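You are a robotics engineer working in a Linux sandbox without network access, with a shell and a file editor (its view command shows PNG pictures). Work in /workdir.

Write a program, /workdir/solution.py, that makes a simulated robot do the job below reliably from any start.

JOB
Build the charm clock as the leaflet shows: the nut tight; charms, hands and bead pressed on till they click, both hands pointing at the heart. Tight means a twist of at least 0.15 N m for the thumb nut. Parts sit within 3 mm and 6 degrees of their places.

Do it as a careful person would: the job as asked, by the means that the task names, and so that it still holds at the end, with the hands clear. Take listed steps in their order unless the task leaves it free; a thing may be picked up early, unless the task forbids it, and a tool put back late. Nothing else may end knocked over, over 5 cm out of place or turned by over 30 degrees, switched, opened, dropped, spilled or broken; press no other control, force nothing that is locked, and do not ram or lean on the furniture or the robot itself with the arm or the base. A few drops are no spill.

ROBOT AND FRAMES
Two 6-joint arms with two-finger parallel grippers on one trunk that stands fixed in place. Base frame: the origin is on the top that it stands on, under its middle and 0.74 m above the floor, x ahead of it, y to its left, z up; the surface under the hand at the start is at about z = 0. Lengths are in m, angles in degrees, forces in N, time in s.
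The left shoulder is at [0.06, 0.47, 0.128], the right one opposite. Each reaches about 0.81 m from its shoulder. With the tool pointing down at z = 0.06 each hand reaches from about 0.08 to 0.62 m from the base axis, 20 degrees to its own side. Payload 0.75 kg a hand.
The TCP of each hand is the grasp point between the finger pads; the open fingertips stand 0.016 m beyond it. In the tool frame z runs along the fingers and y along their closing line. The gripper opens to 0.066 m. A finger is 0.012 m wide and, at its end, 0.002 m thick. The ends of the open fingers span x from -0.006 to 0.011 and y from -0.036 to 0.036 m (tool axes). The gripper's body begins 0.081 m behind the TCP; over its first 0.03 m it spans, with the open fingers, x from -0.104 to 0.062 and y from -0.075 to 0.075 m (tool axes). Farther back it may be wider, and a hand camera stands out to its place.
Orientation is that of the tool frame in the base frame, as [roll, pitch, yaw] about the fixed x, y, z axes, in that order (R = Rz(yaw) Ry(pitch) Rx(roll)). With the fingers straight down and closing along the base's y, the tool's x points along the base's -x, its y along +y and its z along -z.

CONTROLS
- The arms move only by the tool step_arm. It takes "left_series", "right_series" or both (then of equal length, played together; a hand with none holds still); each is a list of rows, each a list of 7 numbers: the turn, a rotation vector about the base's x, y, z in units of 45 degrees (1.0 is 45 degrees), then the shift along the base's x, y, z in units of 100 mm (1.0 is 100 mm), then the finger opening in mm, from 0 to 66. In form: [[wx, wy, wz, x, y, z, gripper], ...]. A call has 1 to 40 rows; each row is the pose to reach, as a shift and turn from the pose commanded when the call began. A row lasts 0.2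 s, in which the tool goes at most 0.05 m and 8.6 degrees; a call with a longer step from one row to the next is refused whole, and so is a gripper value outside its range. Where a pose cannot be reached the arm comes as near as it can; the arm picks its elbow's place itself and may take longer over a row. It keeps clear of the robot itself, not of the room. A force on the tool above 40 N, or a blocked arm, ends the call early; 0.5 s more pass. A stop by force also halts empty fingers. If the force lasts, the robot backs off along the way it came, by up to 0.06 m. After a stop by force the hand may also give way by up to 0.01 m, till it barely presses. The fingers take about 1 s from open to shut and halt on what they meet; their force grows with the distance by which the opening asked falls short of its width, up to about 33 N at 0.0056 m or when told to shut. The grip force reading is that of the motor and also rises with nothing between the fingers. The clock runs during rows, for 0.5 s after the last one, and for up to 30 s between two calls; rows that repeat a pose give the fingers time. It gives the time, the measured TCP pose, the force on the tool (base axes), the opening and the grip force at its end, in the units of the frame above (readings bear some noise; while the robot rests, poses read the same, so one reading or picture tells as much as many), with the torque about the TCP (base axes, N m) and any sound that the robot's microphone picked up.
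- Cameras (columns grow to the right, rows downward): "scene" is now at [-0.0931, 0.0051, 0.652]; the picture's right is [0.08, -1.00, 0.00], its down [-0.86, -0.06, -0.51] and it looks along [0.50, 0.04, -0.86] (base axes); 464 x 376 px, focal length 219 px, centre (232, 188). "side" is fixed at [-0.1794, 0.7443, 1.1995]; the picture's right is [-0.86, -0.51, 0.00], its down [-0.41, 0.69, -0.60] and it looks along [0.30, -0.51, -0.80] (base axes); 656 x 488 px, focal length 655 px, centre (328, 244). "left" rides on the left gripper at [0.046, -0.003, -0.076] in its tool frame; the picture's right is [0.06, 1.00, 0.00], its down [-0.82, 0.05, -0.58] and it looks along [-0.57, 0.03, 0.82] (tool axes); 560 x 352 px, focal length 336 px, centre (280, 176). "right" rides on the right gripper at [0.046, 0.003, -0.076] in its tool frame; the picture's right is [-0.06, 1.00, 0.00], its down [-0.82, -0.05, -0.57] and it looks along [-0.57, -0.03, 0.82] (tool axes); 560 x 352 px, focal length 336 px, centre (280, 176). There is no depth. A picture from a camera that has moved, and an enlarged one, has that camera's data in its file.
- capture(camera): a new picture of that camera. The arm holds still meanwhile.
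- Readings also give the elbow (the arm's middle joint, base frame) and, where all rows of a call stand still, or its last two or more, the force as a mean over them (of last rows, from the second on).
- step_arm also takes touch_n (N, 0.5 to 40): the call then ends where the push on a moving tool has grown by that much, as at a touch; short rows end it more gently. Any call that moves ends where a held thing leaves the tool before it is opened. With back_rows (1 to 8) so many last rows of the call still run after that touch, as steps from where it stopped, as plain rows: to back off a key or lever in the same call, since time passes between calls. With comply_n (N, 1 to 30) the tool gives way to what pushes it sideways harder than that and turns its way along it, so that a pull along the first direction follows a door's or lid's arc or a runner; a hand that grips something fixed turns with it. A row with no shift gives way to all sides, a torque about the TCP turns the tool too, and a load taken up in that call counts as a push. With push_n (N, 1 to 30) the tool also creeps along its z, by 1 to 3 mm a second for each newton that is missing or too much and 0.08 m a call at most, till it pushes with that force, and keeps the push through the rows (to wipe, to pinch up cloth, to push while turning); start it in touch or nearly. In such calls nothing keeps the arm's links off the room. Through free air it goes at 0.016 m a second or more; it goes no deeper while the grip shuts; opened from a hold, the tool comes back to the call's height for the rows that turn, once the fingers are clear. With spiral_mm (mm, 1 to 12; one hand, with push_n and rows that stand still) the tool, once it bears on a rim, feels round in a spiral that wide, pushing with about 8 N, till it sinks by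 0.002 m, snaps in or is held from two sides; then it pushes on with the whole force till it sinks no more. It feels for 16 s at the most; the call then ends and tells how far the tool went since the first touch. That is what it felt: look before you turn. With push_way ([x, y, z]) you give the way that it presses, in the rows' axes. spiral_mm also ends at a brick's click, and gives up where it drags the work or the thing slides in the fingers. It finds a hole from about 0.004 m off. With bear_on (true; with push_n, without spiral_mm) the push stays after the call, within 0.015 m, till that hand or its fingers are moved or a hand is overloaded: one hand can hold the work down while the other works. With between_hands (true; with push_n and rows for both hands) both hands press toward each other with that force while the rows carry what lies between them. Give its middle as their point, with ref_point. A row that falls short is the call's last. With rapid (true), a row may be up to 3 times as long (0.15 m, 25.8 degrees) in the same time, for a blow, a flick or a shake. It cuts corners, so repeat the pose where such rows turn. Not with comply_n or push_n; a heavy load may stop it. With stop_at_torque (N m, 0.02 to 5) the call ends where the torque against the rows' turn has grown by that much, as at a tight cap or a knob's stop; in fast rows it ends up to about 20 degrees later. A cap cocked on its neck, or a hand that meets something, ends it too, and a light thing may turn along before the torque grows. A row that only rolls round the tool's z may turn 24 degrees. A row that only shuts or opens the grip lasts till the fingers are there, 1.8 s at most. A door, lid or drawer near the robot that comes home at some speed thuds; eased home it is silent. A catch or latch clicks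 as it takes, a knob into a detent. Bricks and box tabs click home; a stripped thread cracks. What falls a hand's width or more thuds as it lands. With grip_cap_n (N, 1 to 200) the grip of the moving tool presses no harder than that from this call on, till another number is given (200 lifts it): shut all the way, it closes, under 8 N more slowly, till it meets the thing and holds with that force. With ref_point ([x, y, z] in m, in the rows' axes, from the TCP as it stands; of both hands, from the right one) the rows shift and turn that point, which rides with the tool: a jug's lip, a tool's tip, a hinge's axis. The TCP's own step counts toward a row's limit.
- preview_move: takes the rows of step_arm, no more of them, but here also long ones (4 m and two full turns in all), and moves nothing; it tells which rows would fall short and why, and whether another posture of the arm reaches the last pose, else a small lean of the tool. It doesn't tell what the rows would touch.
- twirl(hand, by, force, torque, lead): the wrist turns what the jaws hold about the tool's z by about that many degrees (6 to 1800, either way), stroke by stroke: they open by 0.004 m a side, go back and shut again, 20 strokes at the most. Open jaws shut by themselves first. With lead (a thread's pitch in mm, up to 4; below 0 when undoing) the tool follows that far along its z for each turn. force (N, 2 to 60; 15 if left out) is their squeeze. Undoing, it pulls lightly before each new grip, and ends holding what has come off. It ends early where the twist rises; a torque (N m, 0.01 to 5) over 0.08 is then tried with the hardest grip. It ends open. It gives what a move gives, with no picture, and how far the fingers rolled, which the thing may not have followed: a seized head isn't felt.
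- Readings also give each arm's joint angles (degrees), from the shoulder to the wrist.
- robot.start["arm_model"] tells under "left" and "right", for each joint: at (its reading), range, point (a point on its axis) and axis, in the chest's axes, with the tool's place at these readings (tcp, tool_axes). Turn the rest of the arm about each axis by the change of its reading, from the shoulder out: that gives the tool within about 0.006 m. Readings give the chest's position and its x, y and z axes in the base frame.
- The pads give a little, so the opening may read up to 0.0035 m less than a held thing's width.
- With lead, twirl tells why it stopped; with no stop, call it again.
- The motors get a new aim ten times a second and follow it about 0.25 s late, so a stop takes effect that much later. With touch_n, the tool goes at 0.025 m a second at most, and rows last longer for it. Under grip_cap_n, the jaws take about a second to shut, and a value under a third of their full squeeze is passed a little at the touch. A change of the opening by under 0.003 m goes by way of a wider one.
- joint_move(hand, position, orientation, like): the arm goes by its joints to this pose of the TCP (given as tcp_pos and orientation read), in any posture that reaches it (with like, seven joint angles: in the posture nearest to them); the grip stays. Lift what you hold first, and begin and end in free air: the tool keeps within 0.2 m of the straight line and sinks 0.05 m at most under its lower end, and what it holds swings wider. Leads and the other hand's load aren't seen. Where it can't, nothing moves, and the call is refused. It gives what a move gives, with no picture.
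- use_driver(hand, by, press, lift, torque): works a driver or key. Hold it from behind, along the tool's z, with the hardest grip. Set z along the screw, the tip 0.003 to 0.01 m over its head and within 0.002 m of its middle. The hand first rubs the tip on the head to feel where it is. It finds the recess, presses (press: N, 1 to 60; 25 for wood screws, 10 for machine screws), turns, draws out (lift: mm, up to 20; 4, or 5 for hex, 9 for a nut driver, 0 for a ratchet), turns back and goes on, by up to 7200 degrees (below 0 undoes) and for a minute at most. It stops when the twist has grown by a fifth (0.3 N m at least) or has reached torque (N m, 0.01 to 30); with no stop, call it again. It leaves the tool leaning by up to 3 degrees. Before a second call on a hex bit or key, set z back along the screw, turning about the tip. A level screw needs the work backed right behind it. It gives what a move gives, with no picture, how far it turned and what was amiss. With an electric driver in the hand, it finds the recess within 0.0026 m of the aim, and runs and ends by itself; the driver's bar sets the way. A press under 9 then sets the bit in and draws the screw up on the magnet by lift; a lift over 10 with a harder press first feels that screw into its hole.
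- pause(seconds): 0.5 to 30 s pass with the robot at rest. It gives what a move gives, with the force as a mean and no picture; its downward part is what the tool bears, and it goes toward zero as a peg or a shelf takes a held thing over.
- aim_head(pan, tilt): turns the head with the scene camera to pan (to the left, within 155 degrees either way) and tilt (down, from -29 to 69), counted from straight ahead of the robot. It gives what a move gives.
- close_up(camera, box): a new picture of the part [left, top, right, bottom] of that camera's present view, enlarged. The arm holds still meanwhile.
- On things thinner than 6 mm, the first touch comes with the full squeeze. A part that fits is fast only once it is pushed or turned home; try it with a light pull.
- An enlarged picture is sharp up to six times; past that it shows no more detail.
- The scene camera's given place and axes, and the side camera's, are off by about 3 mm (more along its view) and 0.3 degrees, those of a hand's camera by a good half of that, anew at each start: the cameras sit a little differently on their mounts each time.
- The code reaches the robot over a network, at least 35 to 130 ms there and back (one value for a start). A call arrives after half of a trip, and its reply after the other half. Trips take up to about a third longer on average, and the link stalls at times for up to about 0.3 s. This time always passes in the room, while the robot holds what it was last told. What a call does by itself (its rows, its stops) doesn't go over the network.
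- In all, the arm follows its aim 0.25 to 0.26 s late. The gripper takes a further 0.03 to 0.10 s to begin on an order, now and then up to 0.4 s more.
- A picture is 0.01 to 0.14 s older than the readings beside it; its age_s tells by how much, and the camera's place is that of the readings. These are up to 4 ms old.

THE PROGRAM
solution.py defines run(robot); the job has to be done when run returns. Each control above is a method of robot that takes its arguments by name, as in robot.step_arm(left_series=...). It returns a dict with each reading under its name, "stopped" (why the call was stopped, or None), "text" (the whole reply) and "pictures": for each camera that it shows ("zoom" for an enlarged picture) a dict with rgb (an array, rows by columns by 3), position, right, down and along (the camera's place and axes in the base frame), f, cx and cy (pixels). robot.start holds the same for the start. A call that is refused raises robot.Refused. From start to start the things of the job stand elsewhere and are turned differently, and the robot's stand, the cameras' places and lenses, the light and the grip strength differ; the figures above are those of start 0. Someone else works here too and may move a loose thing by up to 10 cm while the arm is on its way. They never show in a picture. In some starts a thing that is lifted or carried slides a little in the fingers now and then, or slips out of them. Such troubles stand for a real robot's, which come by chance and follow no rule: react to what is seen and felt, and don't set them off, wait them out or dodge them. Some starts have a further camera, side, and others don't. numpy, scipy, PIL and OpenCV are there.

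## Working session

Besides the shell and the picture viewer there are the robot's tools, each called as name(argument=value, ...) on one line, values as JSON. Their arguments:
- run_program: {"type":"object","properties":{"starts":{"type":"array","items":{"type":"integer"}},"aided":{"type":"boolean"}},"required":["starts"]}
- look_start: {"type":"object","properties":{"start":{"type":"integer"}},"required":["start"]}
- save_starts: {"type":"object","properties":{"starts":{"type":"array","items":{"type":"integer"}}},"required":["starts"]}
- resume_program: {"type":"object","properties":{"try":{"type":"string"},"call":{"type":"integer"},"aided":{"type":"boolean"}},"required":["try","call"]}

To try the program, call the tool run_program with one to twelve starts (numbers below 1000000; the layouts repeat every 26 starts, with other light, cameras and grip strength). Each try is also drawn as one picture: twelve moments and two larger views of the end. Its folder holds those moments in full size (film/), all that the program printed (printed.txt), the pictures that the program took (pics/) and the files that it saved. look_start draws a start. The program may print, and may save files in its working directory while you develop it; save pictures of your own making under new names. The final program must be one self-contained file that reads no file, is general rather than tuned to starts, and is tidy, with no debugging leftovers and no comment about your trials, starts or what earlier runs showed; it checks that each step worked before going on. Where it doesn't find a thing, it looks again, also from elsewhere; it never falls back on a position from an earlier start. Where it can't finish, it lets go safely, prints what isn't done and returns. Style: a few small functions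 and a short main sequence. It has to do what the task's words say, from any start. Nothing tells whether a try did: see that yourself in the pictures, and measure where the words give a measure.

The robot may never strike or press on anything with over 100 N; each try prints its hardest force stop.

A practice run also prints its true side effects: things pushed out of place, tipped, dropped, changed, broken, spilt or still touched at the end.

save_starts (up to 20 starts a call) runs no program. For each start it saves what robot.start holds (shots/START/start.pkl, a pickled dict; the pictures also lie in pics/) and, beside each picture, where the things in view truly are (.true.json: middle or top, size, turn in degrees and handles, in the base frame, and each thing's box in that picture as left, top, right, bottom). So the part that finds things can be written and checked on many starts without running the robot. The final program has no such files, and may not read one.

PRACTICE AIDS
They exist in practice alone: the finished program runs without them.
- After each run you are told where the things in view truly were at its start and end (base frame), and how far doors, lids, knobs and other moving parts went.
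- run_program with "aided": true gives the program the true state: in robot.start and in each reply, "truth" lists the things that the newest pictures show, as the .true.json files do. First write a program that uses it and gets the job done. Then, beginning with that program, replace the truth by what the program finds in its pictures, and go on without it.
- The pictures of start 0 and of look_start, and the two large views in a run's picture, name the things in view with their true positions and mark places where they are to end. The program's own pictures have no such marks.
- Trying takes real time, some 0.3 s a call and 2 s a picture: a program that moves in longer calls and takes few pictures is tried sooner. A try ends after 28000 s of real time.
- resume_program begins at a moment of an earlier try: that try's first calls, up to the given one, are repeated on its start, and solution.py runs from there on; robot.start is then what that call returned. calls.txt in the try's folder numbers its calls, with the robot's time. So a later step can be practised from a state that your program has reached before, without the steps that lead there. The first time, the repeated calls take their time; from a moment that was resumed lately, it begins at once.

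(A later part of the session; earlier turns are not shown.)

```bash
cd /workdir; ls; ls src dev runs | head -100; wc -l src/*.py; cat runs/018_start0/out.txt
```

```text
dev
lay.py
lay2.py
mont.py
pics
runs
shots
solution.py
src
start0
use.sh
dev:
__pycache__
an.py
base.py
build.py
calib.py
clock.py
e1.py
e10.py
e11.py
e2.py
e3.py
e4.py
e5.py
e6.py
e7.py
e8.py
e9.py
rig.py
t1.py
top.py

runs:
002_start1
004_start0
005_start0
006_start0
007_start0
008_start0
009_start0
010_start0
011_start0
012_start0
013_start0
014_start0
015_start0
016_start27
016_start33
016_start44
017_start53
017_start54
017_start55
017_start57
017_start60
017_start61
017_start64
017_start66
017_start72
017_start75
018_start0
018_start55

src:
a_geometry.py
b_models.py
c_vision.py
d_finding.py
e_robot.py
f_planning.py
g_bench.py
h_steps.py
   84 src/a_geometry.py
  103 src/b_models.py
  193 src/c_vision.py
  123 src/d_finding.py
  163 src/e_robot.py
  104 src/f_planning.py
  116 src/g_bench.py
  168 src/h_steps.py
 1054 total
[1|1s]    r cmd[ -51.4 -111.8    6.7]1° got[ -50.7 -112.6    7.5] z280.8 F[ 3.6 -0.8  1.4] Tz0.00 w66.0 
[2|4s]    l cmd[-18.4 419.4  56.6]1° got[-13.8 418.6  60.1] z283.5 F[1.5 0.1 1.5] Tz0.04 w66.1 
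[3|4s] mount right [-0.0 -1.4 -1.8] share 1.00
[4|4s] mount left [-0.4  1.3  1.2] share 1.00
[8|6s] find_clock [334.9   4.7   0.0] y1.7 t0.0 leaflet [545.0 -40.0   0.0] y-2.0 t0.0
[10|6s] PICK dial left cost 0.7 at [427.0 397.2   0.6] y-160.4 t0.1 heading 5 tilt 0 spin 0
[11|10s]    l cmd[  89.7  -72.1 -223.2]4° got[  85.0  -70.8 -217.1] z66.3 F[-0.2  0.2  2.2] Tz-0.01 w49.9 
[12|10s]  sight dial [423.5 396.6   1.2] y-161.4 t2.4 d [-3.5 -0.6  0.6] share 1.00
[13|12s]    l cmd[  7.3  -0.7 -23.8]2° got[  3.0  -1.1 -27.6] z38.9 F[-1.6  0.7 -0.4] Tz0.01 w49.9 
[14|12s]    l cmd[4.4 0.4 0.0]0° got[ 4.0 -0.4 -1.4] z37.5 F[-2.9  0.5  0.3] Tz-0.03 w49.9 
[15|12s]  sight dial [424.7 397.7   1.7] y-161.2 t2.4 d [1.2 1.1 0.5] share 1.00
[16|13s]    l cmd[  1.4   1.8 -11.3]1° got[ 4.4  1.5 -9.4] z28.6 F[ 0.7 -0.8  0.7] Tz0.00 w49.9 
[17|14s]    l cmd[-2.9  0.3 -3.4]1° got[-2.3  0.3 -4.1] z24.5 F[0.5 0.1 1.3] Tz0.04 w49.9 
[18|14s]  sight dial [425.0 398.5   1.2] y-161.2 t2.3 d [ 0.3  0.8 -0.4] share 1.00
[19|15s]    l cmd[0.0 0.0 0.0]0° got[-0.8  0.1 -0.4] z24.1 F[-1.0 -0.3  4.3] Tz-0.03 w36.1 
[21|23s]    l cmd[ -96.7 -393.6   98.2]163° got[ -96.2 -387.9   88.8] z112.9 F[-3.5  5.1 -3.2] Tz0.01 w36.0 
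[22|23s]  sight dial [337.7   6.2  89.7] y5.1 t2.4 d [ 2.7 -4.7  0.2] share 0.99
[23|24s]    l cmd[-2.1 -0.3 -6.9]4° got[ -3.0  -2.8 -14.8] z98.1 F[ 3.6 -4.5 -1.0] Tz-0.03 w36.0 
[24|24s]    l cmd[0.9 2.5 0.0]1° got[ 0.0  2.8 -4.7] z93.4 F[ 4.2 -7.2 -2.2] Tz0.01 w36.0 
[25|25s]    l cmd[ 0.9 -0.3  0.0]1° got[ 1.1 -0.6  0.7] z94.1 F[ 4.3 -7.3 -1.9] Tz-0.01 w36.0 
[26|25s]  sight dial [335.0   4.5  70.7] y1.3 t0.2 d [-0.1  0.3 -0.4] share 1.00
[27|25s]  sight dial [335.0   4.6  70.7] y1.3 t0.2 d [-0.0  0.0  0.0] share 1.00
[28|25s]  sight dial [335.0   4.6  70.8] y1.3 t0.2 d [0.0 0.0 0.0] share 1.00
[29|27s]    l cmd[ -0.2   0.1 -30.8]0° got[  0.2   0.6 -23.1] z71.0 F[ 1.6 -3.9 -1.0] Tz0.00 w36.0 
[30|28s]    l cmd[-0.4 -0.5 -7.7]1° got[ 0.2 -0.3 -2.1] z68.9 F[ 0.1 -1.8 -0.9] Tz0.02 w36.0 
[31|29s]    l cmd[-0.6 -0.2 -5.6]1° got[-0.5  0.6 -4.3] z64.6 F[-2.5  3.5 -2.7] Tz0.01 w36.0 
[32|29s]  sight dial [335.2   5.3  41.0] y1.5 t0.5 d [ 0.0 -0.1 -0.4] share 1.00
[32|29s]  lower from [ -0.2  -0.8 -16.9] [0.4 0.3 0.3]
[33|30s]    l cmd[-0.1 -0.5 -3.5]0° got[-0.4  0.2 -2.8] z61.8 F[-2.1  3.6 -2.2] Tz0.01 w36.0 
[34|30s]    l cmd[ 0.1 -0.6 -3.5]0° got[ 0.0 -0.3 -4.6] z57.2 F[-2.1  5.2 -2.3] Tz-0.02 w36.0 
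[35|31s]    l cmd[ 0.1 -0.4 -3.5]0° got[ 0.9 -1.7 -2.0] z55.2 F[-0.8  2.8 -0.8] Tz-0.03 w36.0 
[36|32s]    l cmd[-0.4  0.6 -3.5]0° got[ 0.4 -0.6 -1.3] z53.9 F[-0.4  0.5  0.3] Tz-0.01 w36.0 
[37|33s]    l cmd[-0.7  1.0 -3.5]0° got[-0.3  0.8 -3.8] z50.1 F[0.2 0.3 0.0] Tz0.01 w36.0 
[38|33s]    l cmd[-0.5  0.5 -3.5]0° got[-0.6  0.2 -1.2] z48.9 F[ 0.6 -0.4  6.2] Tz0.02 w36.0 
[39|34s]    l cmd[ 0.0  0.0 -3.5]0° got[ 0.9 -0.9 -0.4] z48.5 F[ 1.1 -0.8  9.2] Tz-0.15 w35.6 
[40|35s]    l cmd[ 0.0  0.0 -3.5]0° got[ 0.2 -0.3 -0.1] z48.4 F[-0.3  1.6 13.6] Tz-0.16 w35.6 
[40|35s]  lowered to [-1.3  1.8 -0.7] [0.7 0.6 0.7]
[41|35s]  sight dial [335.9   3.1  25.2] y2.7 t0.1 d [-0.5  0.5  0.3] share 1.00
[42|36s]    l cmd[0.0 0.0 6.8]0° got[0.0 0.0 0.0] z48.4 F[ 1.0 -0.6  3.3] Tz-0.16 w35.6 
[43|37s]    l cmd[0.0 0.0 0.0]0° got[-0.9  1.8 -1.0] z47.4 F[-1.3  3.0  1.3] Tz0.00 w42.2 
[44|38s]    l cmd[ 0.0  0.0 35.0]0° got[-2.5  3.0 15.9] z63.3 F[ 0.6  0.6 -1.8] Tz-0.01 w42.2 
[45|38s]   TRUTH clock case [333.0   6.0  37.0] -88.0 0
[45|38s]   TRUTH clock dial [334.0   5.0  32.0] -88.0 0
[47|45s]    l cmd[  2.3 456.4 216.7]164° got[  8.4 449.7 231.2] z294.5 F[-0.1  0.4 -1.1] Tz-0.01 w42.2 
[49|45s] find_clock [335.9   3.7   0.0] y2.5 t0.0 leaflet [545.0 -40.0   0.0] y-2.0 t0.0
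[58|45s] survey {'nut': [[113, 131]], 'heart': [[287, -314]], 'star': [[453, -271], [366, -329], [239, -253]], 'blue flower': [[349, -190], [292, -258], [277, -134], [469, -346]], 'pink flower': [[169, -313], [289, -193], [295, -410], [532, -313]], 'hour hand': [[173, 70]], 'minute hand': [[150, 239]], 'bead': [[477, -146]]}
[58|45s] CHECKPOINT dial call 58 real 99s
[58|45s] PICK nut left cost 5.9 at [113.2 130.8   0.0] y-0.2 t0.0 heading -210 tilt 0 spin 15
[59|58s]    l cmd[ -25.7 -416.6 -134.5]61° got[ -31.0 -411.2 -134.0] z160.5 F[-1.3  2.2 -0.2] Tz0.00 w65.7 
[60|58s]  clock [331.4   7.6   1.8] y0.6 t0.0 d [-4.4  3.9  1.8] lean [ 2.0 -0.9  0.0] share 0.99
[61|64s]    l cmd[-188.1   77.4 -107.3]152° got[-184.9   75.8  -97.6] z63.3 F[ 0.0 -0.9  1.7] Tz0.00 w37.9 
[62|64s]  sight nut [108.0 137.5   0.3] y-2.2 t0.6 d [-5.1  6.7  0.3] share 0.99
[63|65s]    l cmd[-13.3  11.0 -27.3]3° got[-13.8  10.5 -29.3] z33.9 F[ 0.5 -1.2  0.7] Tz0.02 w37.9 
[64|65s]  sight nut [109.3 137.6   0.7] y-2.1 t0.6 d [1.3 0.2 0.4] share 1.00
[65|66s]    l cmd[  1.8   0.0 -14.2]0° got[  0.5  -1.0 -14.0] z20.0 F[-0.2 -0.5  1.0] Tz0.04 w37.9 
[66|67s]    l cmd[ 1.3  1.1 -1.7]0° got[ 1.2  1.2 -1.7] z18.3 F[0.2 0.5 0.8] Tz0.00 w37.9 
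[67|67s]  sight nut [109.6 137.9   0.5] y-2.5 t0.6 d [ 0.3  0.2 -0.3] share 0.96
[68|68s]    l cmd[0.0 0.0 0.0]0° got[ 0.0 -0.4 -0.6] z18.0 F[0.0 0.1 5.2] Tz-0.05 w21.2 
[69|71s]    l cmd[ 221.6 -130.7   94.0]18° got[ 218.1 -127.6   84.6] z102.6 F[-2.8  3.4 -2.0] Tz0.02 w21.2 
[70|71s]  held nut [ 2.4  0.0 18.0] d [ 0.0  0.0 -0.2] [ 0.1  0.6 -0.9] share 1.00
[70|71s]  clock [333.3   8.6   2.6] y0.3 t0.0 d [1.9 1.0 0.8] lean [ 2.6 -0.6  0.0] share 1.00
[71|72s]    l cmd[ 5.6 -2.3 -4.0]2° got[ 7.6 -2.5 -3.6] z99.5 F[-3.0  5.2 -0.7] Tz0.01 w21.2 
[72|73s]    l cmd[-2.0  0.2 -2.4]0° got[ 0.3 -2.1 -1.1] z98.4 F[ 1.8 -1.1  1.5] Tz0.02 w21.2 
[73|74s]    l cmd[-2.3  2.3 -1.3]0° got[-1.7  2.7 -8.1] z90.3 F[ 1.5 -4.4 -0.2] Tz0.01 w21.2 
[74|74s]  held nut [ 2.4  0.1 18.0] d [ 0.0  0.1 -0.0] [-0.3  0.3  5.9] share 0.86
[74|74s]  clock [333.0   9.5   2.2] y0.4 t0.0 d [-0.4  0.9 -0.4] lean [ 2.7 -0.6  0.0] share 1.00
[75|75s]    l cmd[-0.6 -0.6  0.0]6° got[-1.4 -0.6 -1.3] z89.1 F[-0.3  0.1 -1.2] Tz0.03 w21.2 
[76|76s]    l cmd[ 0.8 -0.1  0.0]1° got[-0.8 -1.2 -0.7] z88.4 F[ 1.0 -1.2 -0.7] Tz0.04 w21.2 
[77|76s]    l cmd[1.6 1.1 0.0]0° got[ 1.4  0.7 -0.6] z87.8 F[ 2.9 -4.8  0.7] Tz-0.02 w21.2 
[78|76s]  held nut [ 2.4  0.1 17.9] d [ 0.0 -0.0 -0.1] [ 0.1  0.2 -3.9] share 0.83
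[78|76s]  clock [333.2   9.0   2.6] y0.4 t0.0 d [ 0.3 -0.5  0.3] lean [ 2.7 -0.6  0.0] share 1.00
[79|78s]    l cmd[ 0.8 -0.3  0.0]4° got[ 0.6 -0.8  0.0] z87.9 F[ 1.8 -2.7 -1.1] Tz-0.04 w21.2 
[80|78s]  held nut [ 2.5  0.1 18.0] d [0.1 0.0 0.1] [0.1 0.3 2.8] share 0.88
[80|78s]  clock [333.3   9.0   2.6] y0.4 t0.0 d [ 0.0 -0.0  0.0] lean [ 2.7 -0.5  0.0] share 1.00
[81|78s]    l cmd[0.4 0.0 0.0]3° got[1.6 0.5 0.3] z88.3 F[-0.6  1.5 -2.0] Tz0.00 w21.2 
[82|79s]    l cmd[-1.2 -0.5  0.0]1° got[-0.2  0.2  0.7] z89.0 F[ 0.6 -2.1 -1.2] Tz0.02 w21.2 
[83|80s]    l cmd[-1.0 -0.7  0.0]0° got[ 0.1 -0.2  1.9] z90.9 F[-1.4  1.6 -1.3] Tz-0.03 w21.2 
[84|80s]  held nut [ 2.5  0.1 17.8] d [ 0.0  0.0 -0.2] [-0.2  0.1  1.9] share 0.83
[84|80s]  clock [333.2   9.3   2.7] y0.4 t0.0 d [-0.1  0.3  0.1] lean [ 2.6 -0.6  0.0] share 1.00
[85|81s]    l cmd[-1.0 -1.0  0.0]2° got[-0.8 -2.7  4.2] z95.4 F[-2.7  4.4 -1.8] Tz-0.04 w21.2 
[86|82s]    l cmd[-0.2  1.7  0.0]1° got[-1.0  0.9  2.2] z97.6 F[-3.2  5.3 -1.4] Tz-0.04 w21.2 
[87|82s]    l cmd[ 0.8  0.8 -0.5]0° got[-0.1 -0.1  0.0] z97.6 F[-2.8  4.9 -1.4] Tz0.04 w21.2 
[88|82s]  held nut [ 2.5  0.1 17.8] d [-0.0  0.0  0.0] [-0.2  0.2  1.0] share 0.98
[88|82s]  clock [333.0   9.1   2.8] y0.3 t0.0 d [-0.2 -0.3  0.1] lean [ 2.7 -0.6  0.0] share 1.00
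[88|82s]  lower from [  1.1  -0.0 -37.3] [0.2 0.2 1.1]
[89|84s]    l cmd[ 0.7 -0.0 -3.5]1° got[ 0.9 -0.7 -5.0] z93.0 F[-2.5  3.3 -1.2] Tz0.03 w21.2 
[90|84s]    l cmd[ 0.1  0.4 -3.5]0° got[ 0.3  0.2 -3.2] z89.8 F[ 1.3 -2.3  0.6] Tz0.00 w21.2 
[91|85s]    l cmd[-0.0  0.3 -3.5]0° got[-0.4  0.4 -4.0] z85.8 F[ 0.8 -1.6  1.3] Tz-0.02 w21.2 
[92|86s]    l cmd[ 0.2  0.0 -3.5]0° got[ 0.3 -0.2 -1.5] z84.3 F[ 1.6 -1.9  0.5] Tz-0.03 w21.2 
[93|87s]    l cmd[ 0.0  0.1 -3.5]0° got[-0.5  0.9 -4.0] z80.3 F[ 1.2 -2.3  0.4] Tz-0.01 w21.2 
[94|87s]    l cmd[ 0.3 -0.4 -3.5]0° got[ 0.0  0.0 -3.8] z76.5 F[ 0.6 -1.5  1.1] Tz-0.03 w21.2 
[95|88s]    l cmd[ 0.3 -0.4 -3.5]0° got[ 0.4  0.3 -2.7] z73.8 F[-3.7  3.6 -1.2] Tz-0.02 w21.2 
[96|89s]    l cmd[ 0.1 -0.6 -3.5]0° got[-0.1  0.0 -3.1] z70.7 F[-3.0  3.2 -0.4] Tz-0.01 w21.2 
[97|90s]    l cmd[ 0.1 -0.6 -3.5]0° got[ 0.4 -0.9 -2.3] z68.4 F[-1.2  1.7  0.3] Tz-0.03 w21.2 
[98|90s]    l cmd[-0.1 -0.0 -3.5]0° got[ 0.2 -0.7 -0.1] z68.3 F[-1.7  3.3  3.1] Tz0.02 w21.2 
[99|91s]    l cmd[-0.2  0.4 -3.5]0° got[-0.3 -0.2 -1.0] z67.3 F[-1.2  1.0 13.0] Tz0.01 w21.2 
[99|91s]  lowered to [-0.1  0.8 -6.6] [0.5 0.1 0.0]
[100|92s]    l cmd[0.0 0.0 6.5]0° got[-0.1  0.4 -2.8] z64.5 F[-2.5  2.1 -0.9] Tz0.05 w21.2 
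[101|93s]    l cmd[0.0 0.0 0.0]0° got[0.0 1.3 0.0] z64.5 F[-0.1 -0.9  0.4] Tz-0.03 w28.1 
[102|94s]    l cmd[ 0.0  0.0 35.0]0° got[ 0.4 -0.5 26.8] z91.3 F[-1.7  1.8 -1.8] Tz0.00 w28.1 
[103|94s]   TRUTH clock case [334.0   5.0  37.0] -88.0 0
[103|94s]   TRUTH clock dial [334.0   5.0  32.0] -88.0 0
[103|94s]   TRUTH thumb nut [334.0   5.0  51.0] 151.0 0
[103|94s] CHECKPOINT nut call 103 real 166s
[103|94s] END real 166s
```

```bash
cd /workdir; cat src/a_geometry.py src/b_models.py src/c_vision.py
```

```text
"""Builds the charm clock: dial, thumb nut, twelve charms, two hands and the bead.

The head camera finds the parts roughly. The hand cameras then fit 3D models to
the outlines of the part and of the clock, and the arm corrects until they agree.
Lengths are in m and angles in degrees; poses are 4 x 4 matrices in the base frame.
"""
import collections
import functools
from dataclasses import dataclass

import cv2
import numpy as np
from scipy.spatial.transform import Rotation

MM = 0.001


class Trouble(Exception):
    """A step did not work."""


# ---------------------------------------------------------------- poses

def pose(rotation=np.eye(3), position=(0, 0, 0)):
    T = np.eye(4)
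    T[:3, :3], T[:3, 3] = rotation, position
    return T


def turn(degrees):
    return Rotation.from_rotvec(degrees, degrees=True).as_matrix()


def turn_of(R):
    return Rotation.from_matrix(R).as_rotvec(degrees=True)


def level(x, y, z=0.0, yaw=0.0):
    return pose(turn([0, 0, yaw]), (x, y, z))


def nudged(T, shift=(0, 0, 0), degrees=(0, 0, 0)):
    """T shifted, and turned about its own origin, in the base axes."""
    return pose(turn(degrees) @ T[:3, :3], T[:3, 3] + shift)


def gap(goal, T):
    """The shift and turn that take T to goal."""
    return goal[:3, 3] - T[:3, 3], turn_of(goal[:3, :3] @ T[:3, :3].T)


def carry(T, points):
    return np.asarray(points) @ T[:3, :3].T + T[:3, 3]


def wrap(angle, period=360.0):
    return (angle + period / 2) % period - period / 2


def bearing(vector):
    return np.degrees(np.arctan2(vector[1], vector[0]))


def polar(radius, angle):
    return np.stack([radius * np.cos(np.radians(angle)), radius * np.sin(np.radians(angle))], -1)


def yaw_of(T):
    return bearing(T[:2, 0])


def tilt_of(T):
    return np.degrees(np.arccos(np.clip(T[2, 2], -1, 1)))


def righting(T):
    """The smallest turn that sets T's z axis upright."""
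    axis = np.cross(T[:3, 2], [0, 0, 1])
    return axis / max(norm(axis), 1e-9) * tilt_of(T)


inv, norm = np.linalg.inv, np.linalg.norm


# ---------------------------------------------------------------- shapes of the parts

class Solid:
    """A body spanned by rings of points, anticlockwise and from the bottom up."""

    def __init__(self, colour, rings, convex=True, spacing=1.0):
        self.colour, self.rings, self.convex = colour, rings, convex
        self.middle = rings.mean((0, 1))
        ahead = np.roll(rings, -1, 1)
        sides = np.cross(ahead[:-1] - rings[1:], ahead[1:] - rings[:-1])
        lid = np.cross(rings[:1], ahead[:1]).sum(1, keepdims=True) + 0 * rings[:1]
        faces = np.concatenate([-lid, sides, lid])
        faces /= norm(faces, axis=-1, keepdims=True)
        start, end, one, other = (np.concatenate(pair).reshape(-1, 3) for pair in (
            (rings, rings[:-1]), (ahead, rings[1:]), (faces[:-1], faces[1:-1]), (faces[1:], np.roll(faces[1:-1], 1, 1))))
        counts = np.maximum(1, np.round(norm(end - start, axis=1) / (spacing * MM))).astype(int)
        edge = np.repeat(np.arange(len(counts)), counts)
        share = np.concatenate([(np.arange(n) + 0.5) / n for n in counts])[:, None]
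        self.points = start[edge] + (end - start)[edge] * share
        self.along = ((end - start) / norm(end - start, axis=1, keepdims=True))[edge]
        self.faces = one[edge], other[edge]

    def rim(self, eye):
        """The points where the surface turns away from the eye, with their tangents and normals."""
        one, other = self.faces
        sight = eye - self.points
        keep = np.sum(one * sight, 1) * np.sum(other * sight, 1) < 0
        return self.points[keep], self.along[keep], (one + other)[keep]

    def at(self, T):
        return Solid(self.colour, carry(T, self.rings), self.convex)


def prism(colour, shape, levels, convex=True, spacing=1.0):
    """A flat shape (mm) drawn upward through levels of (height in mm, scale)."""
    return Solid(colour, np.array([np.c_[shape * s, np.full(len(shape), z)] for z, s in levels]) * MM, convex, spacing)


def disc(radius, sides=32):
    return polar(radius, np.arange(sides) * 360 / sides)


def box(x0, x1, y0, y1):
    return np.array([[x0, y0], [x1, y0], [x1, y1], [x0, y1]], float)


def mirrored(half):
    """The shape whose upper half, from the +x axis round to the -x axis, is given."""
    half = np.array(half, float)
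    return np.vstack([half, half[-2:0:-1] * [1, -1]])


def five_fold(angles, radii):
    """The shape with these radii from a tip (0 degrees) to the next valley (36 degrees)."""
    angles, radii = np.r_[angles, 72 - np.array(angles[-2:0:-1])], np.r_[radii, radii[-2:0:-1]]
    return np.vstack([polar(radii, angles + 72 * k) for k in range(5)])


def clock_hand(colour, length, root, tip):
    blade = np.vstack([[5, -root], [length - tip, 0] + polar(tip, np.arange(-90, 91, 30)), [5, root]])
    return [prism(colour, blade, [(0, 1), (2.3, 1)]), prism(colour, disc(8), [(0.3, 1), (9, 1)])]


def fingers(width):
    """The two finger wedges in the tool frame."""
    half = width / 2 / MM
    return [Solid("black", MM * np.array([
        np.c_[box(back, front, *sorted([side * (half + inner), side * (half + outer)])), np.full(4, z)]
        for back, front, inner, outer, z in ((-22.4, 20.4, 5.6, 27.1, -44), (-1.7, 8.3, 0, 1.7, 15.6))]))
        for side in (1, -1)]


def hour_place(hour, z):
    return level(*polar(74 * MM, -30 * hour), z)


# Each model has its origin at the bottom of its hole or axis, and its x toward twelve o'clock.
DOMED = [(0, 1), (8.8, 1), (10.1, 0.95), (12, 0.6)]
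FLOWER = five_fold([0, 10, 20, 30, 36], [14.7, 14.35, 13.13, 10.88, 8.1])
STAR = five_fold([0, 12, 24, 36], [14.8, 11.1, 8.7, 8.0])
HEART = mirrored([[4.7, 0], [7.3, 2.1], [8.7, 4.4], [9.1, 6.6], [8.6, 9], [7.2, 11.1], [5.1, 12.5], [2.6, 13.1],
                  [0, 12.5], [-2.8, 10.8], [-7.1, 6.1], [-11.3, 1.6], [-13.4, 0]])
PIN = prism("brass", disc(2.93, 12), [(0, 1), (5, 1), (5.8, 0.73)], spacing=0.7)
PEGS = [PIN.at(hour_place(hour, 6 * MM)) for hour in range(12)]
SHELL = prism("teal", disc(99.85, 96), [(0.4, 1), (23.6, 1)], spacing=3)
SPINDLE = [prism("", disc(r, 12), [(low, 1), (high, 1)]) for r, low, high in ((4, 24, 49), (3, 49, 58), (2, 58, 74))]
MOVEMENT = prism("black", polar(37.9, np.add.outer([45, 135, 225, 315], [-2, 2]).ravel()), [(6.4, 1), (21.6, 1)], spacing=2)
LEAN = np.tan(np.radians(30))
LEAFLET = Solid("", np.array([np.c_[box(z * LEAN, z * LEAN + 0.004, -0.215, 0.215), np.full(4, z)] for z in (0, 0.27)]), spacing=50)
MODELS = {
    "case": [SHELL, MOVEMENT, prism("brass", disc(3.4, 12) + [95.1, 0], [(24, 1), (32, 1)], spacing=0.4), *SPINDLE],
    "dial": [prism("white", disc(100, 96), [(0, 1), (6, 1)], spacing=3), prism("", disc(18), [(6, 1), (16, 1)]), *PEGS],
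    "nut": [prism("brass", disc(11.8), [(0, 1), (8, 1), (9, 0.94)])],
    "heart": [prism("red", HEART, DOMED, convex=False, spacing=0.8)],
    "star": [prism("yellow", STAR, DOMED, convex=False, spacing=0.8)],
    "blue flower": [prism("blue", FLOWER, DOMED, convex=False, spacing=0.8)],
    "pink flower": [prism("pink", FLOWER, DOMED, convex=False, spacing=0.8)],
    "hour hand": clock_hand("black", 46, 2.7, 5.5),
    "minute hand": clock_hand("orange", 70, 2.5, 3.9),
    "bead": [prism("green", disc(8), [(0, 1), (9.4, 1), (12, 0.8)], spacing=0.7)],
}


# ---------------------------------------------------------------- fitting models to pictures

# How much a pixel looks like each colour, from its shares of red, green and blue
# and its brightness. Each rises by about 1 from the surroundings to the thing.
LIKENESS = {
    "blue": lambda r, g, b, v: (b - np.maximum(r, g)) / 0.14,
    "pink": lambda r, g, b, v: np.minimum(r - g, 2.5 * (b - g)) / 0.14,
    "red": lambda r, g, b, v: (r - np.maximum(g, b)) / 0.22,
    "yellow": lambda r, g, b, v: np.minimum(2 * g - r - b, r - b) / 0.16,
    "brass": lambda r, g, b, v: (np.minimum(r, g) - b) / 0.13,
    "orange": lambda r, g, b, v: (r - g) / 0.12,
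    "green": lambda r, g, b, v: (g - np.maximum(r, b)) / 0.16,
    "teal": lambda r, g, b, v: (np.minimum(g, b) - r) / 0.14,
    "black": lambda r, g, b, v: -np.log(r * v + 0.05) / 0.6,
    "white": lambda r, g, b, v: np.log(np.minimum(np.minimum(r, g), b) * v + 0.05) / 0.3,
}


def likeness(rgb, colour):
    total = rgb.sum(-1) + 0.08
    return LIKENESS[colour](*np.moveaxis(rgb + 0.08 / 3, -1, 0) / total, total)


class View:
    """A picture and the pose of the camera that took it."""

    def __init__(self, picture, correction=np.eye(4), blockers=()):
        axes = np.stack([picture[k] for k in ("right", "down", "along")], 1)
        self.pose = correction @ pose(Rotation.from_matrix(axes).as_matrix(), picture["position"])
        self.rgb = cv2.GaussianBlur(picture["rgb"].astype(np.float32) / 255, (0, 0), 0.7)
        self.f, self.centre = picture["f"], np.array([picture["cx"], picture["cy"]]) - 0.5
        self.size = np.array(self.rgb.shape[1::-1])
        self.blockers = list(blockers)
        self.maps, self.mask = {}, None

    def move(self, change):
        self.pose = change @ self.pose
        self.blockers = [(solid, change @ T) for solid, T in self.blockers]

    def local(self, points):
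        return (np.asarray(points) - self.pose[:3, 3]) @ self.pose[:3, :3]

    def project(self, points):
        p = self.local(points)
        return self.centre + self.f * p[..., :2] / np.maximum(p[..., 2:], 0.005)

    def on_level(self, pixels, z):
        rays = (pixels - self.centre) / self.f @ self.pose[:3, :2].T + self.pose[:3, 2]
        return self.pose[:3, 3] + rays * (z - self.pose[2, 3]) / np.minimum(rays[..., 2:], -0.05)

    def shows(self, pixels, margin=0):
        return np.all((pixels >= margin) & (pixels <= self.size - 1 - margin), -1)

    def scale(self, point):
        """Pixels per metre at that point."""
        return self.f / max(self.local(point)[2], 0.03)

    def hidden(self):
        """255 where something stands in the way."""
        if self.mask is None:
            self.mask = np.zeros(self.size[::-1], np.uint8)
            for solid, T in self.blockers:
                paint(self.mask, self, solid, T, 255, grow=3)
        return self.mask

    def likeness(self, colour):
        if colour not in self.maps:
            self.maps[colour] = likeness(self.rgb, colour).astype(np.float32)
        return self.maps[colour]


def sample(image, pixels):
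    pixels = pixels.astype(np.float32)
    return cv2.remap(image, pixels[..., 0], pixels[..., 1], cv2.INTER_LINEAR, borderMode=cv2.BORDER_REPLICATE)


def paint(canvas, view, solid, T, value, grow=0):
    """Draws the solid's image."""
    rings = np.round(np.clip(view.project(carry(T, solid.rings)), -9000, 9000) * 16).astype(np.int32)
    if solid.convex:
        shapes = [cv2.convexHull(rings.reshape(-1, 2))]
    else:
        ahead = np.roll(rings, -1, 1)
        shapes = [*rings, *np.stack([rings[0], ahead[0], ahead[1], rings[1]], 1)]
    for shape in shapes:
        cv2.fillPoly(canvas, [shape], value, cv2.LINE_8, 4)
        if grow:
            cv2.polylines(canvas, [shape], True, value, 2 * grow, cv2.LINE_8, 4)


def outline(view, solids, T):
    """The visible outline: points of the model, their outward normals in the picture, and colours."""
    eye = carry(inv(T), view.pose[:3, 3])
    solids = sorted(solids, key=lambda s: (round(s.rings[0, 0, 2], 4), -norm(s.middle - eye)))
    labels = np.zeros(view.size[::-1], np.uint8)
    for k, solid in enumerate(solids, 1):
        paint(labels, view, solid, T, k)
    labels |= view.hidden()
    colours = np.array([""] + [s.colour for s in solids] + [""] * (255 - len(solids)))
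    found = [(np.zeros((0, 3)), np.zeros((0, 2)), colours[:0])]
    for k, solid in enumerate(solids, 1):
        if not solid.colour:
            continue
        points, along, outward = solid.rim(eye)
        pixels, ahead, out = (view.project(carry(T, points + 1e-4 * d)) for d in (0, along, outward))
        normals = (ahead - pixels)[:, ::-1] * [1, -1]
        normals *= np.sign(np.sum(normals * (out - pixels), 1))[:, None] / (norm(normals, axis=1)[:, None] + 1e-12)
        keep = view.shows(pixels, 5) & (view.local(carry(T, points))[:, 2] > 0.02)
        points, pixels, normals = points[keep], pixels[keep], normals[keep]
        inner, outer = (labels[tuple(np.round(pixels + d * normals).astype(int).T[::-1])] for d in (-1.5, 2.5))
        keep = (colours[inner] == solid.colour) & (outer < k) & (colours[outer] != solid.colour)
        found.append((points[keep], normals[keep], colours[np.full(keep.sum(), k)]))
    return [np.concatenate(column) for column in zip(*found)]


def edge_offsets(view, pixels, normals, colours, reach):
    """How far along each normal the colour's edge lies (pixels), and how clear it is (0 to 1)."""
    step = max(0.5, reach / 16)
    ticks = np.arange(-reach, reach + step / 2, step)
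    line = pixels[:, None] + normals[:, None] * ticks[:, None]
    out = normals[:, None]
    fall = np.zeros(line.shape[:2])
    for colour in set(colours):
        mine, span = colours == colour, max(2.5, 1.5 * step)
        image = view.likeness(colour)
        fall[mine] = sample(image, (line - span * out)[mine]) - sample(image, (line + span * out)[mine])
    clear = np.clip(fall * 1.6, 0, 1) * view.shows(line, 2)
    sharp = norm(sample(view.rgb, line - 1.2 * step * out) - sample(view.rgb, line + 1.2 * step * out), axis=-1)
    score = clear * (sharp + 0.01) * np.exp(-0.5 * (ticks / reach) ** 2)
    best, rows = np.clip(score.argmax(1), 1, len(ticks) - 2), np.arange(len(pixels))
    before, peak, after = (score[rows, best + i] for i in (-1, 0, 1))
    fine = np.clip(0.5 * (after - before) / np.maximum(2 * peak - before - after, 1e-9), -1, 1)
    return ticks[best] + fine * step, clear[rows, best] * (peak >= np.maximum(before, after))


def slide(view, solids, T, reach):
    """Slides the model across the picture to where its outline matches best. Gives the pose and a score."""
    points, normals, colours = outline(view, solids, T)
    if len(points) < 10:
        return T, 0.0
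    keep = slice(None, None, 1 + len(points) // 250)
    points, normals, colours = carry(T, points[keep]), normals[keep], colours[keep]
    scale = view.scale(points.mean(0))
    step = max(1.0, reach * scale / 10)
    ticks = np.arange(-reach * scale, reach * scale + 0.1, step)
    shifts = np.stack(np.meshgrid(ticks, ticks), -1).reshape(-1, 1, 2)
    score = np.zeros(len(shifts))
    for colour in set(colours):
        mine = colours == colour
        pixels, out = view.project(points[mine]) + shifts, normals[mine] * max(2.0, step)
        fall = sample(view.likeness(colour), pixels - out) - sample(view.likeness(colour), pixels + out)
        score += np.clip(fall, -0.3, 1).sum(1) / len(points)
    best = np.argmax(score * (1 - 0.1 * (norm(shifts[:, 0], axis=1) / (reach * scale)) ** 2))
    return nudged(T, view.pose[:3, :2] @ shifts[best, 0] / scale), score[best]


def fit(views, solids, T, reach, slack, prior=None):
    """Moves the model until its outline lies on the edges in the pictures.

    slack tells how far it may well be from prior: x, y, z and three turns.
    Gives the pose and the share of the outline that found its edge.
    """
    prior = T if prior is None else prior
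    stiffness = np.diag(1 / np.square(slack))
    share = 0.0
    for stage in (1, 0.6, 0.35, 0.2, 0.1, 0.1):
        rows = []
        for view in views:
            points, normals, colours = outline(view, solids, T)
            if len(points) < 5:
                continue
            points = carry(T, points)
            pixels, scale = view.project(points), view.scale(points.mean(0))
            span = max(reach * stage * scale, 0.7 * MM * scale, 3.0)
            offsets, clear = edge_offsets(view, pixels, normals, colours, span)
            moves = [carry(nudged(T, x[:3], x[3:]) @ inv(T), points) for x in np.diag([1e-5] * 3 + [0.01] * 3)]
            slopes = np.sum((view.project(np.array(moves)) - pixels) * normals, -1).T / ([1e-5] * 3 + [0.01] * 3)
            noise = np.hypot(0.5, 0.15 * MM * scale) * np.sqrt(max(1, len(points) / 80))
            rows.append(np.c_[slopes, offsets, clear, np.full((len(points), 2), [max(span / 4, 0.8), noise])])
        if not rows:
            return T, 0.0
        rows = np.vstack(rows)
        slopes, (offsets, clear, spread, noise) = rows[:, :6], rows[:, 6:].T
        x = np.zeros(6)
        for softness in (3, 2, 1, 1, 1):
            weights = clear / (1 + ((offsets - slopes @ x) / (spread * softness)) ** 2) ** 2 / noise ** 2
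            x = np.linalg.solve(slopes.T * weights @ slopes + stiffness,
                                slopes.T * weights @ offsets + stiffness @ np.r_[gap(prior, T)])
        T = nudged(T, x[:3], x[3:])
        share = np.mean((clear > 0.3) & (np.abs(offsets - slopes @ x) < 1.8 * spread))
    return T, share
```

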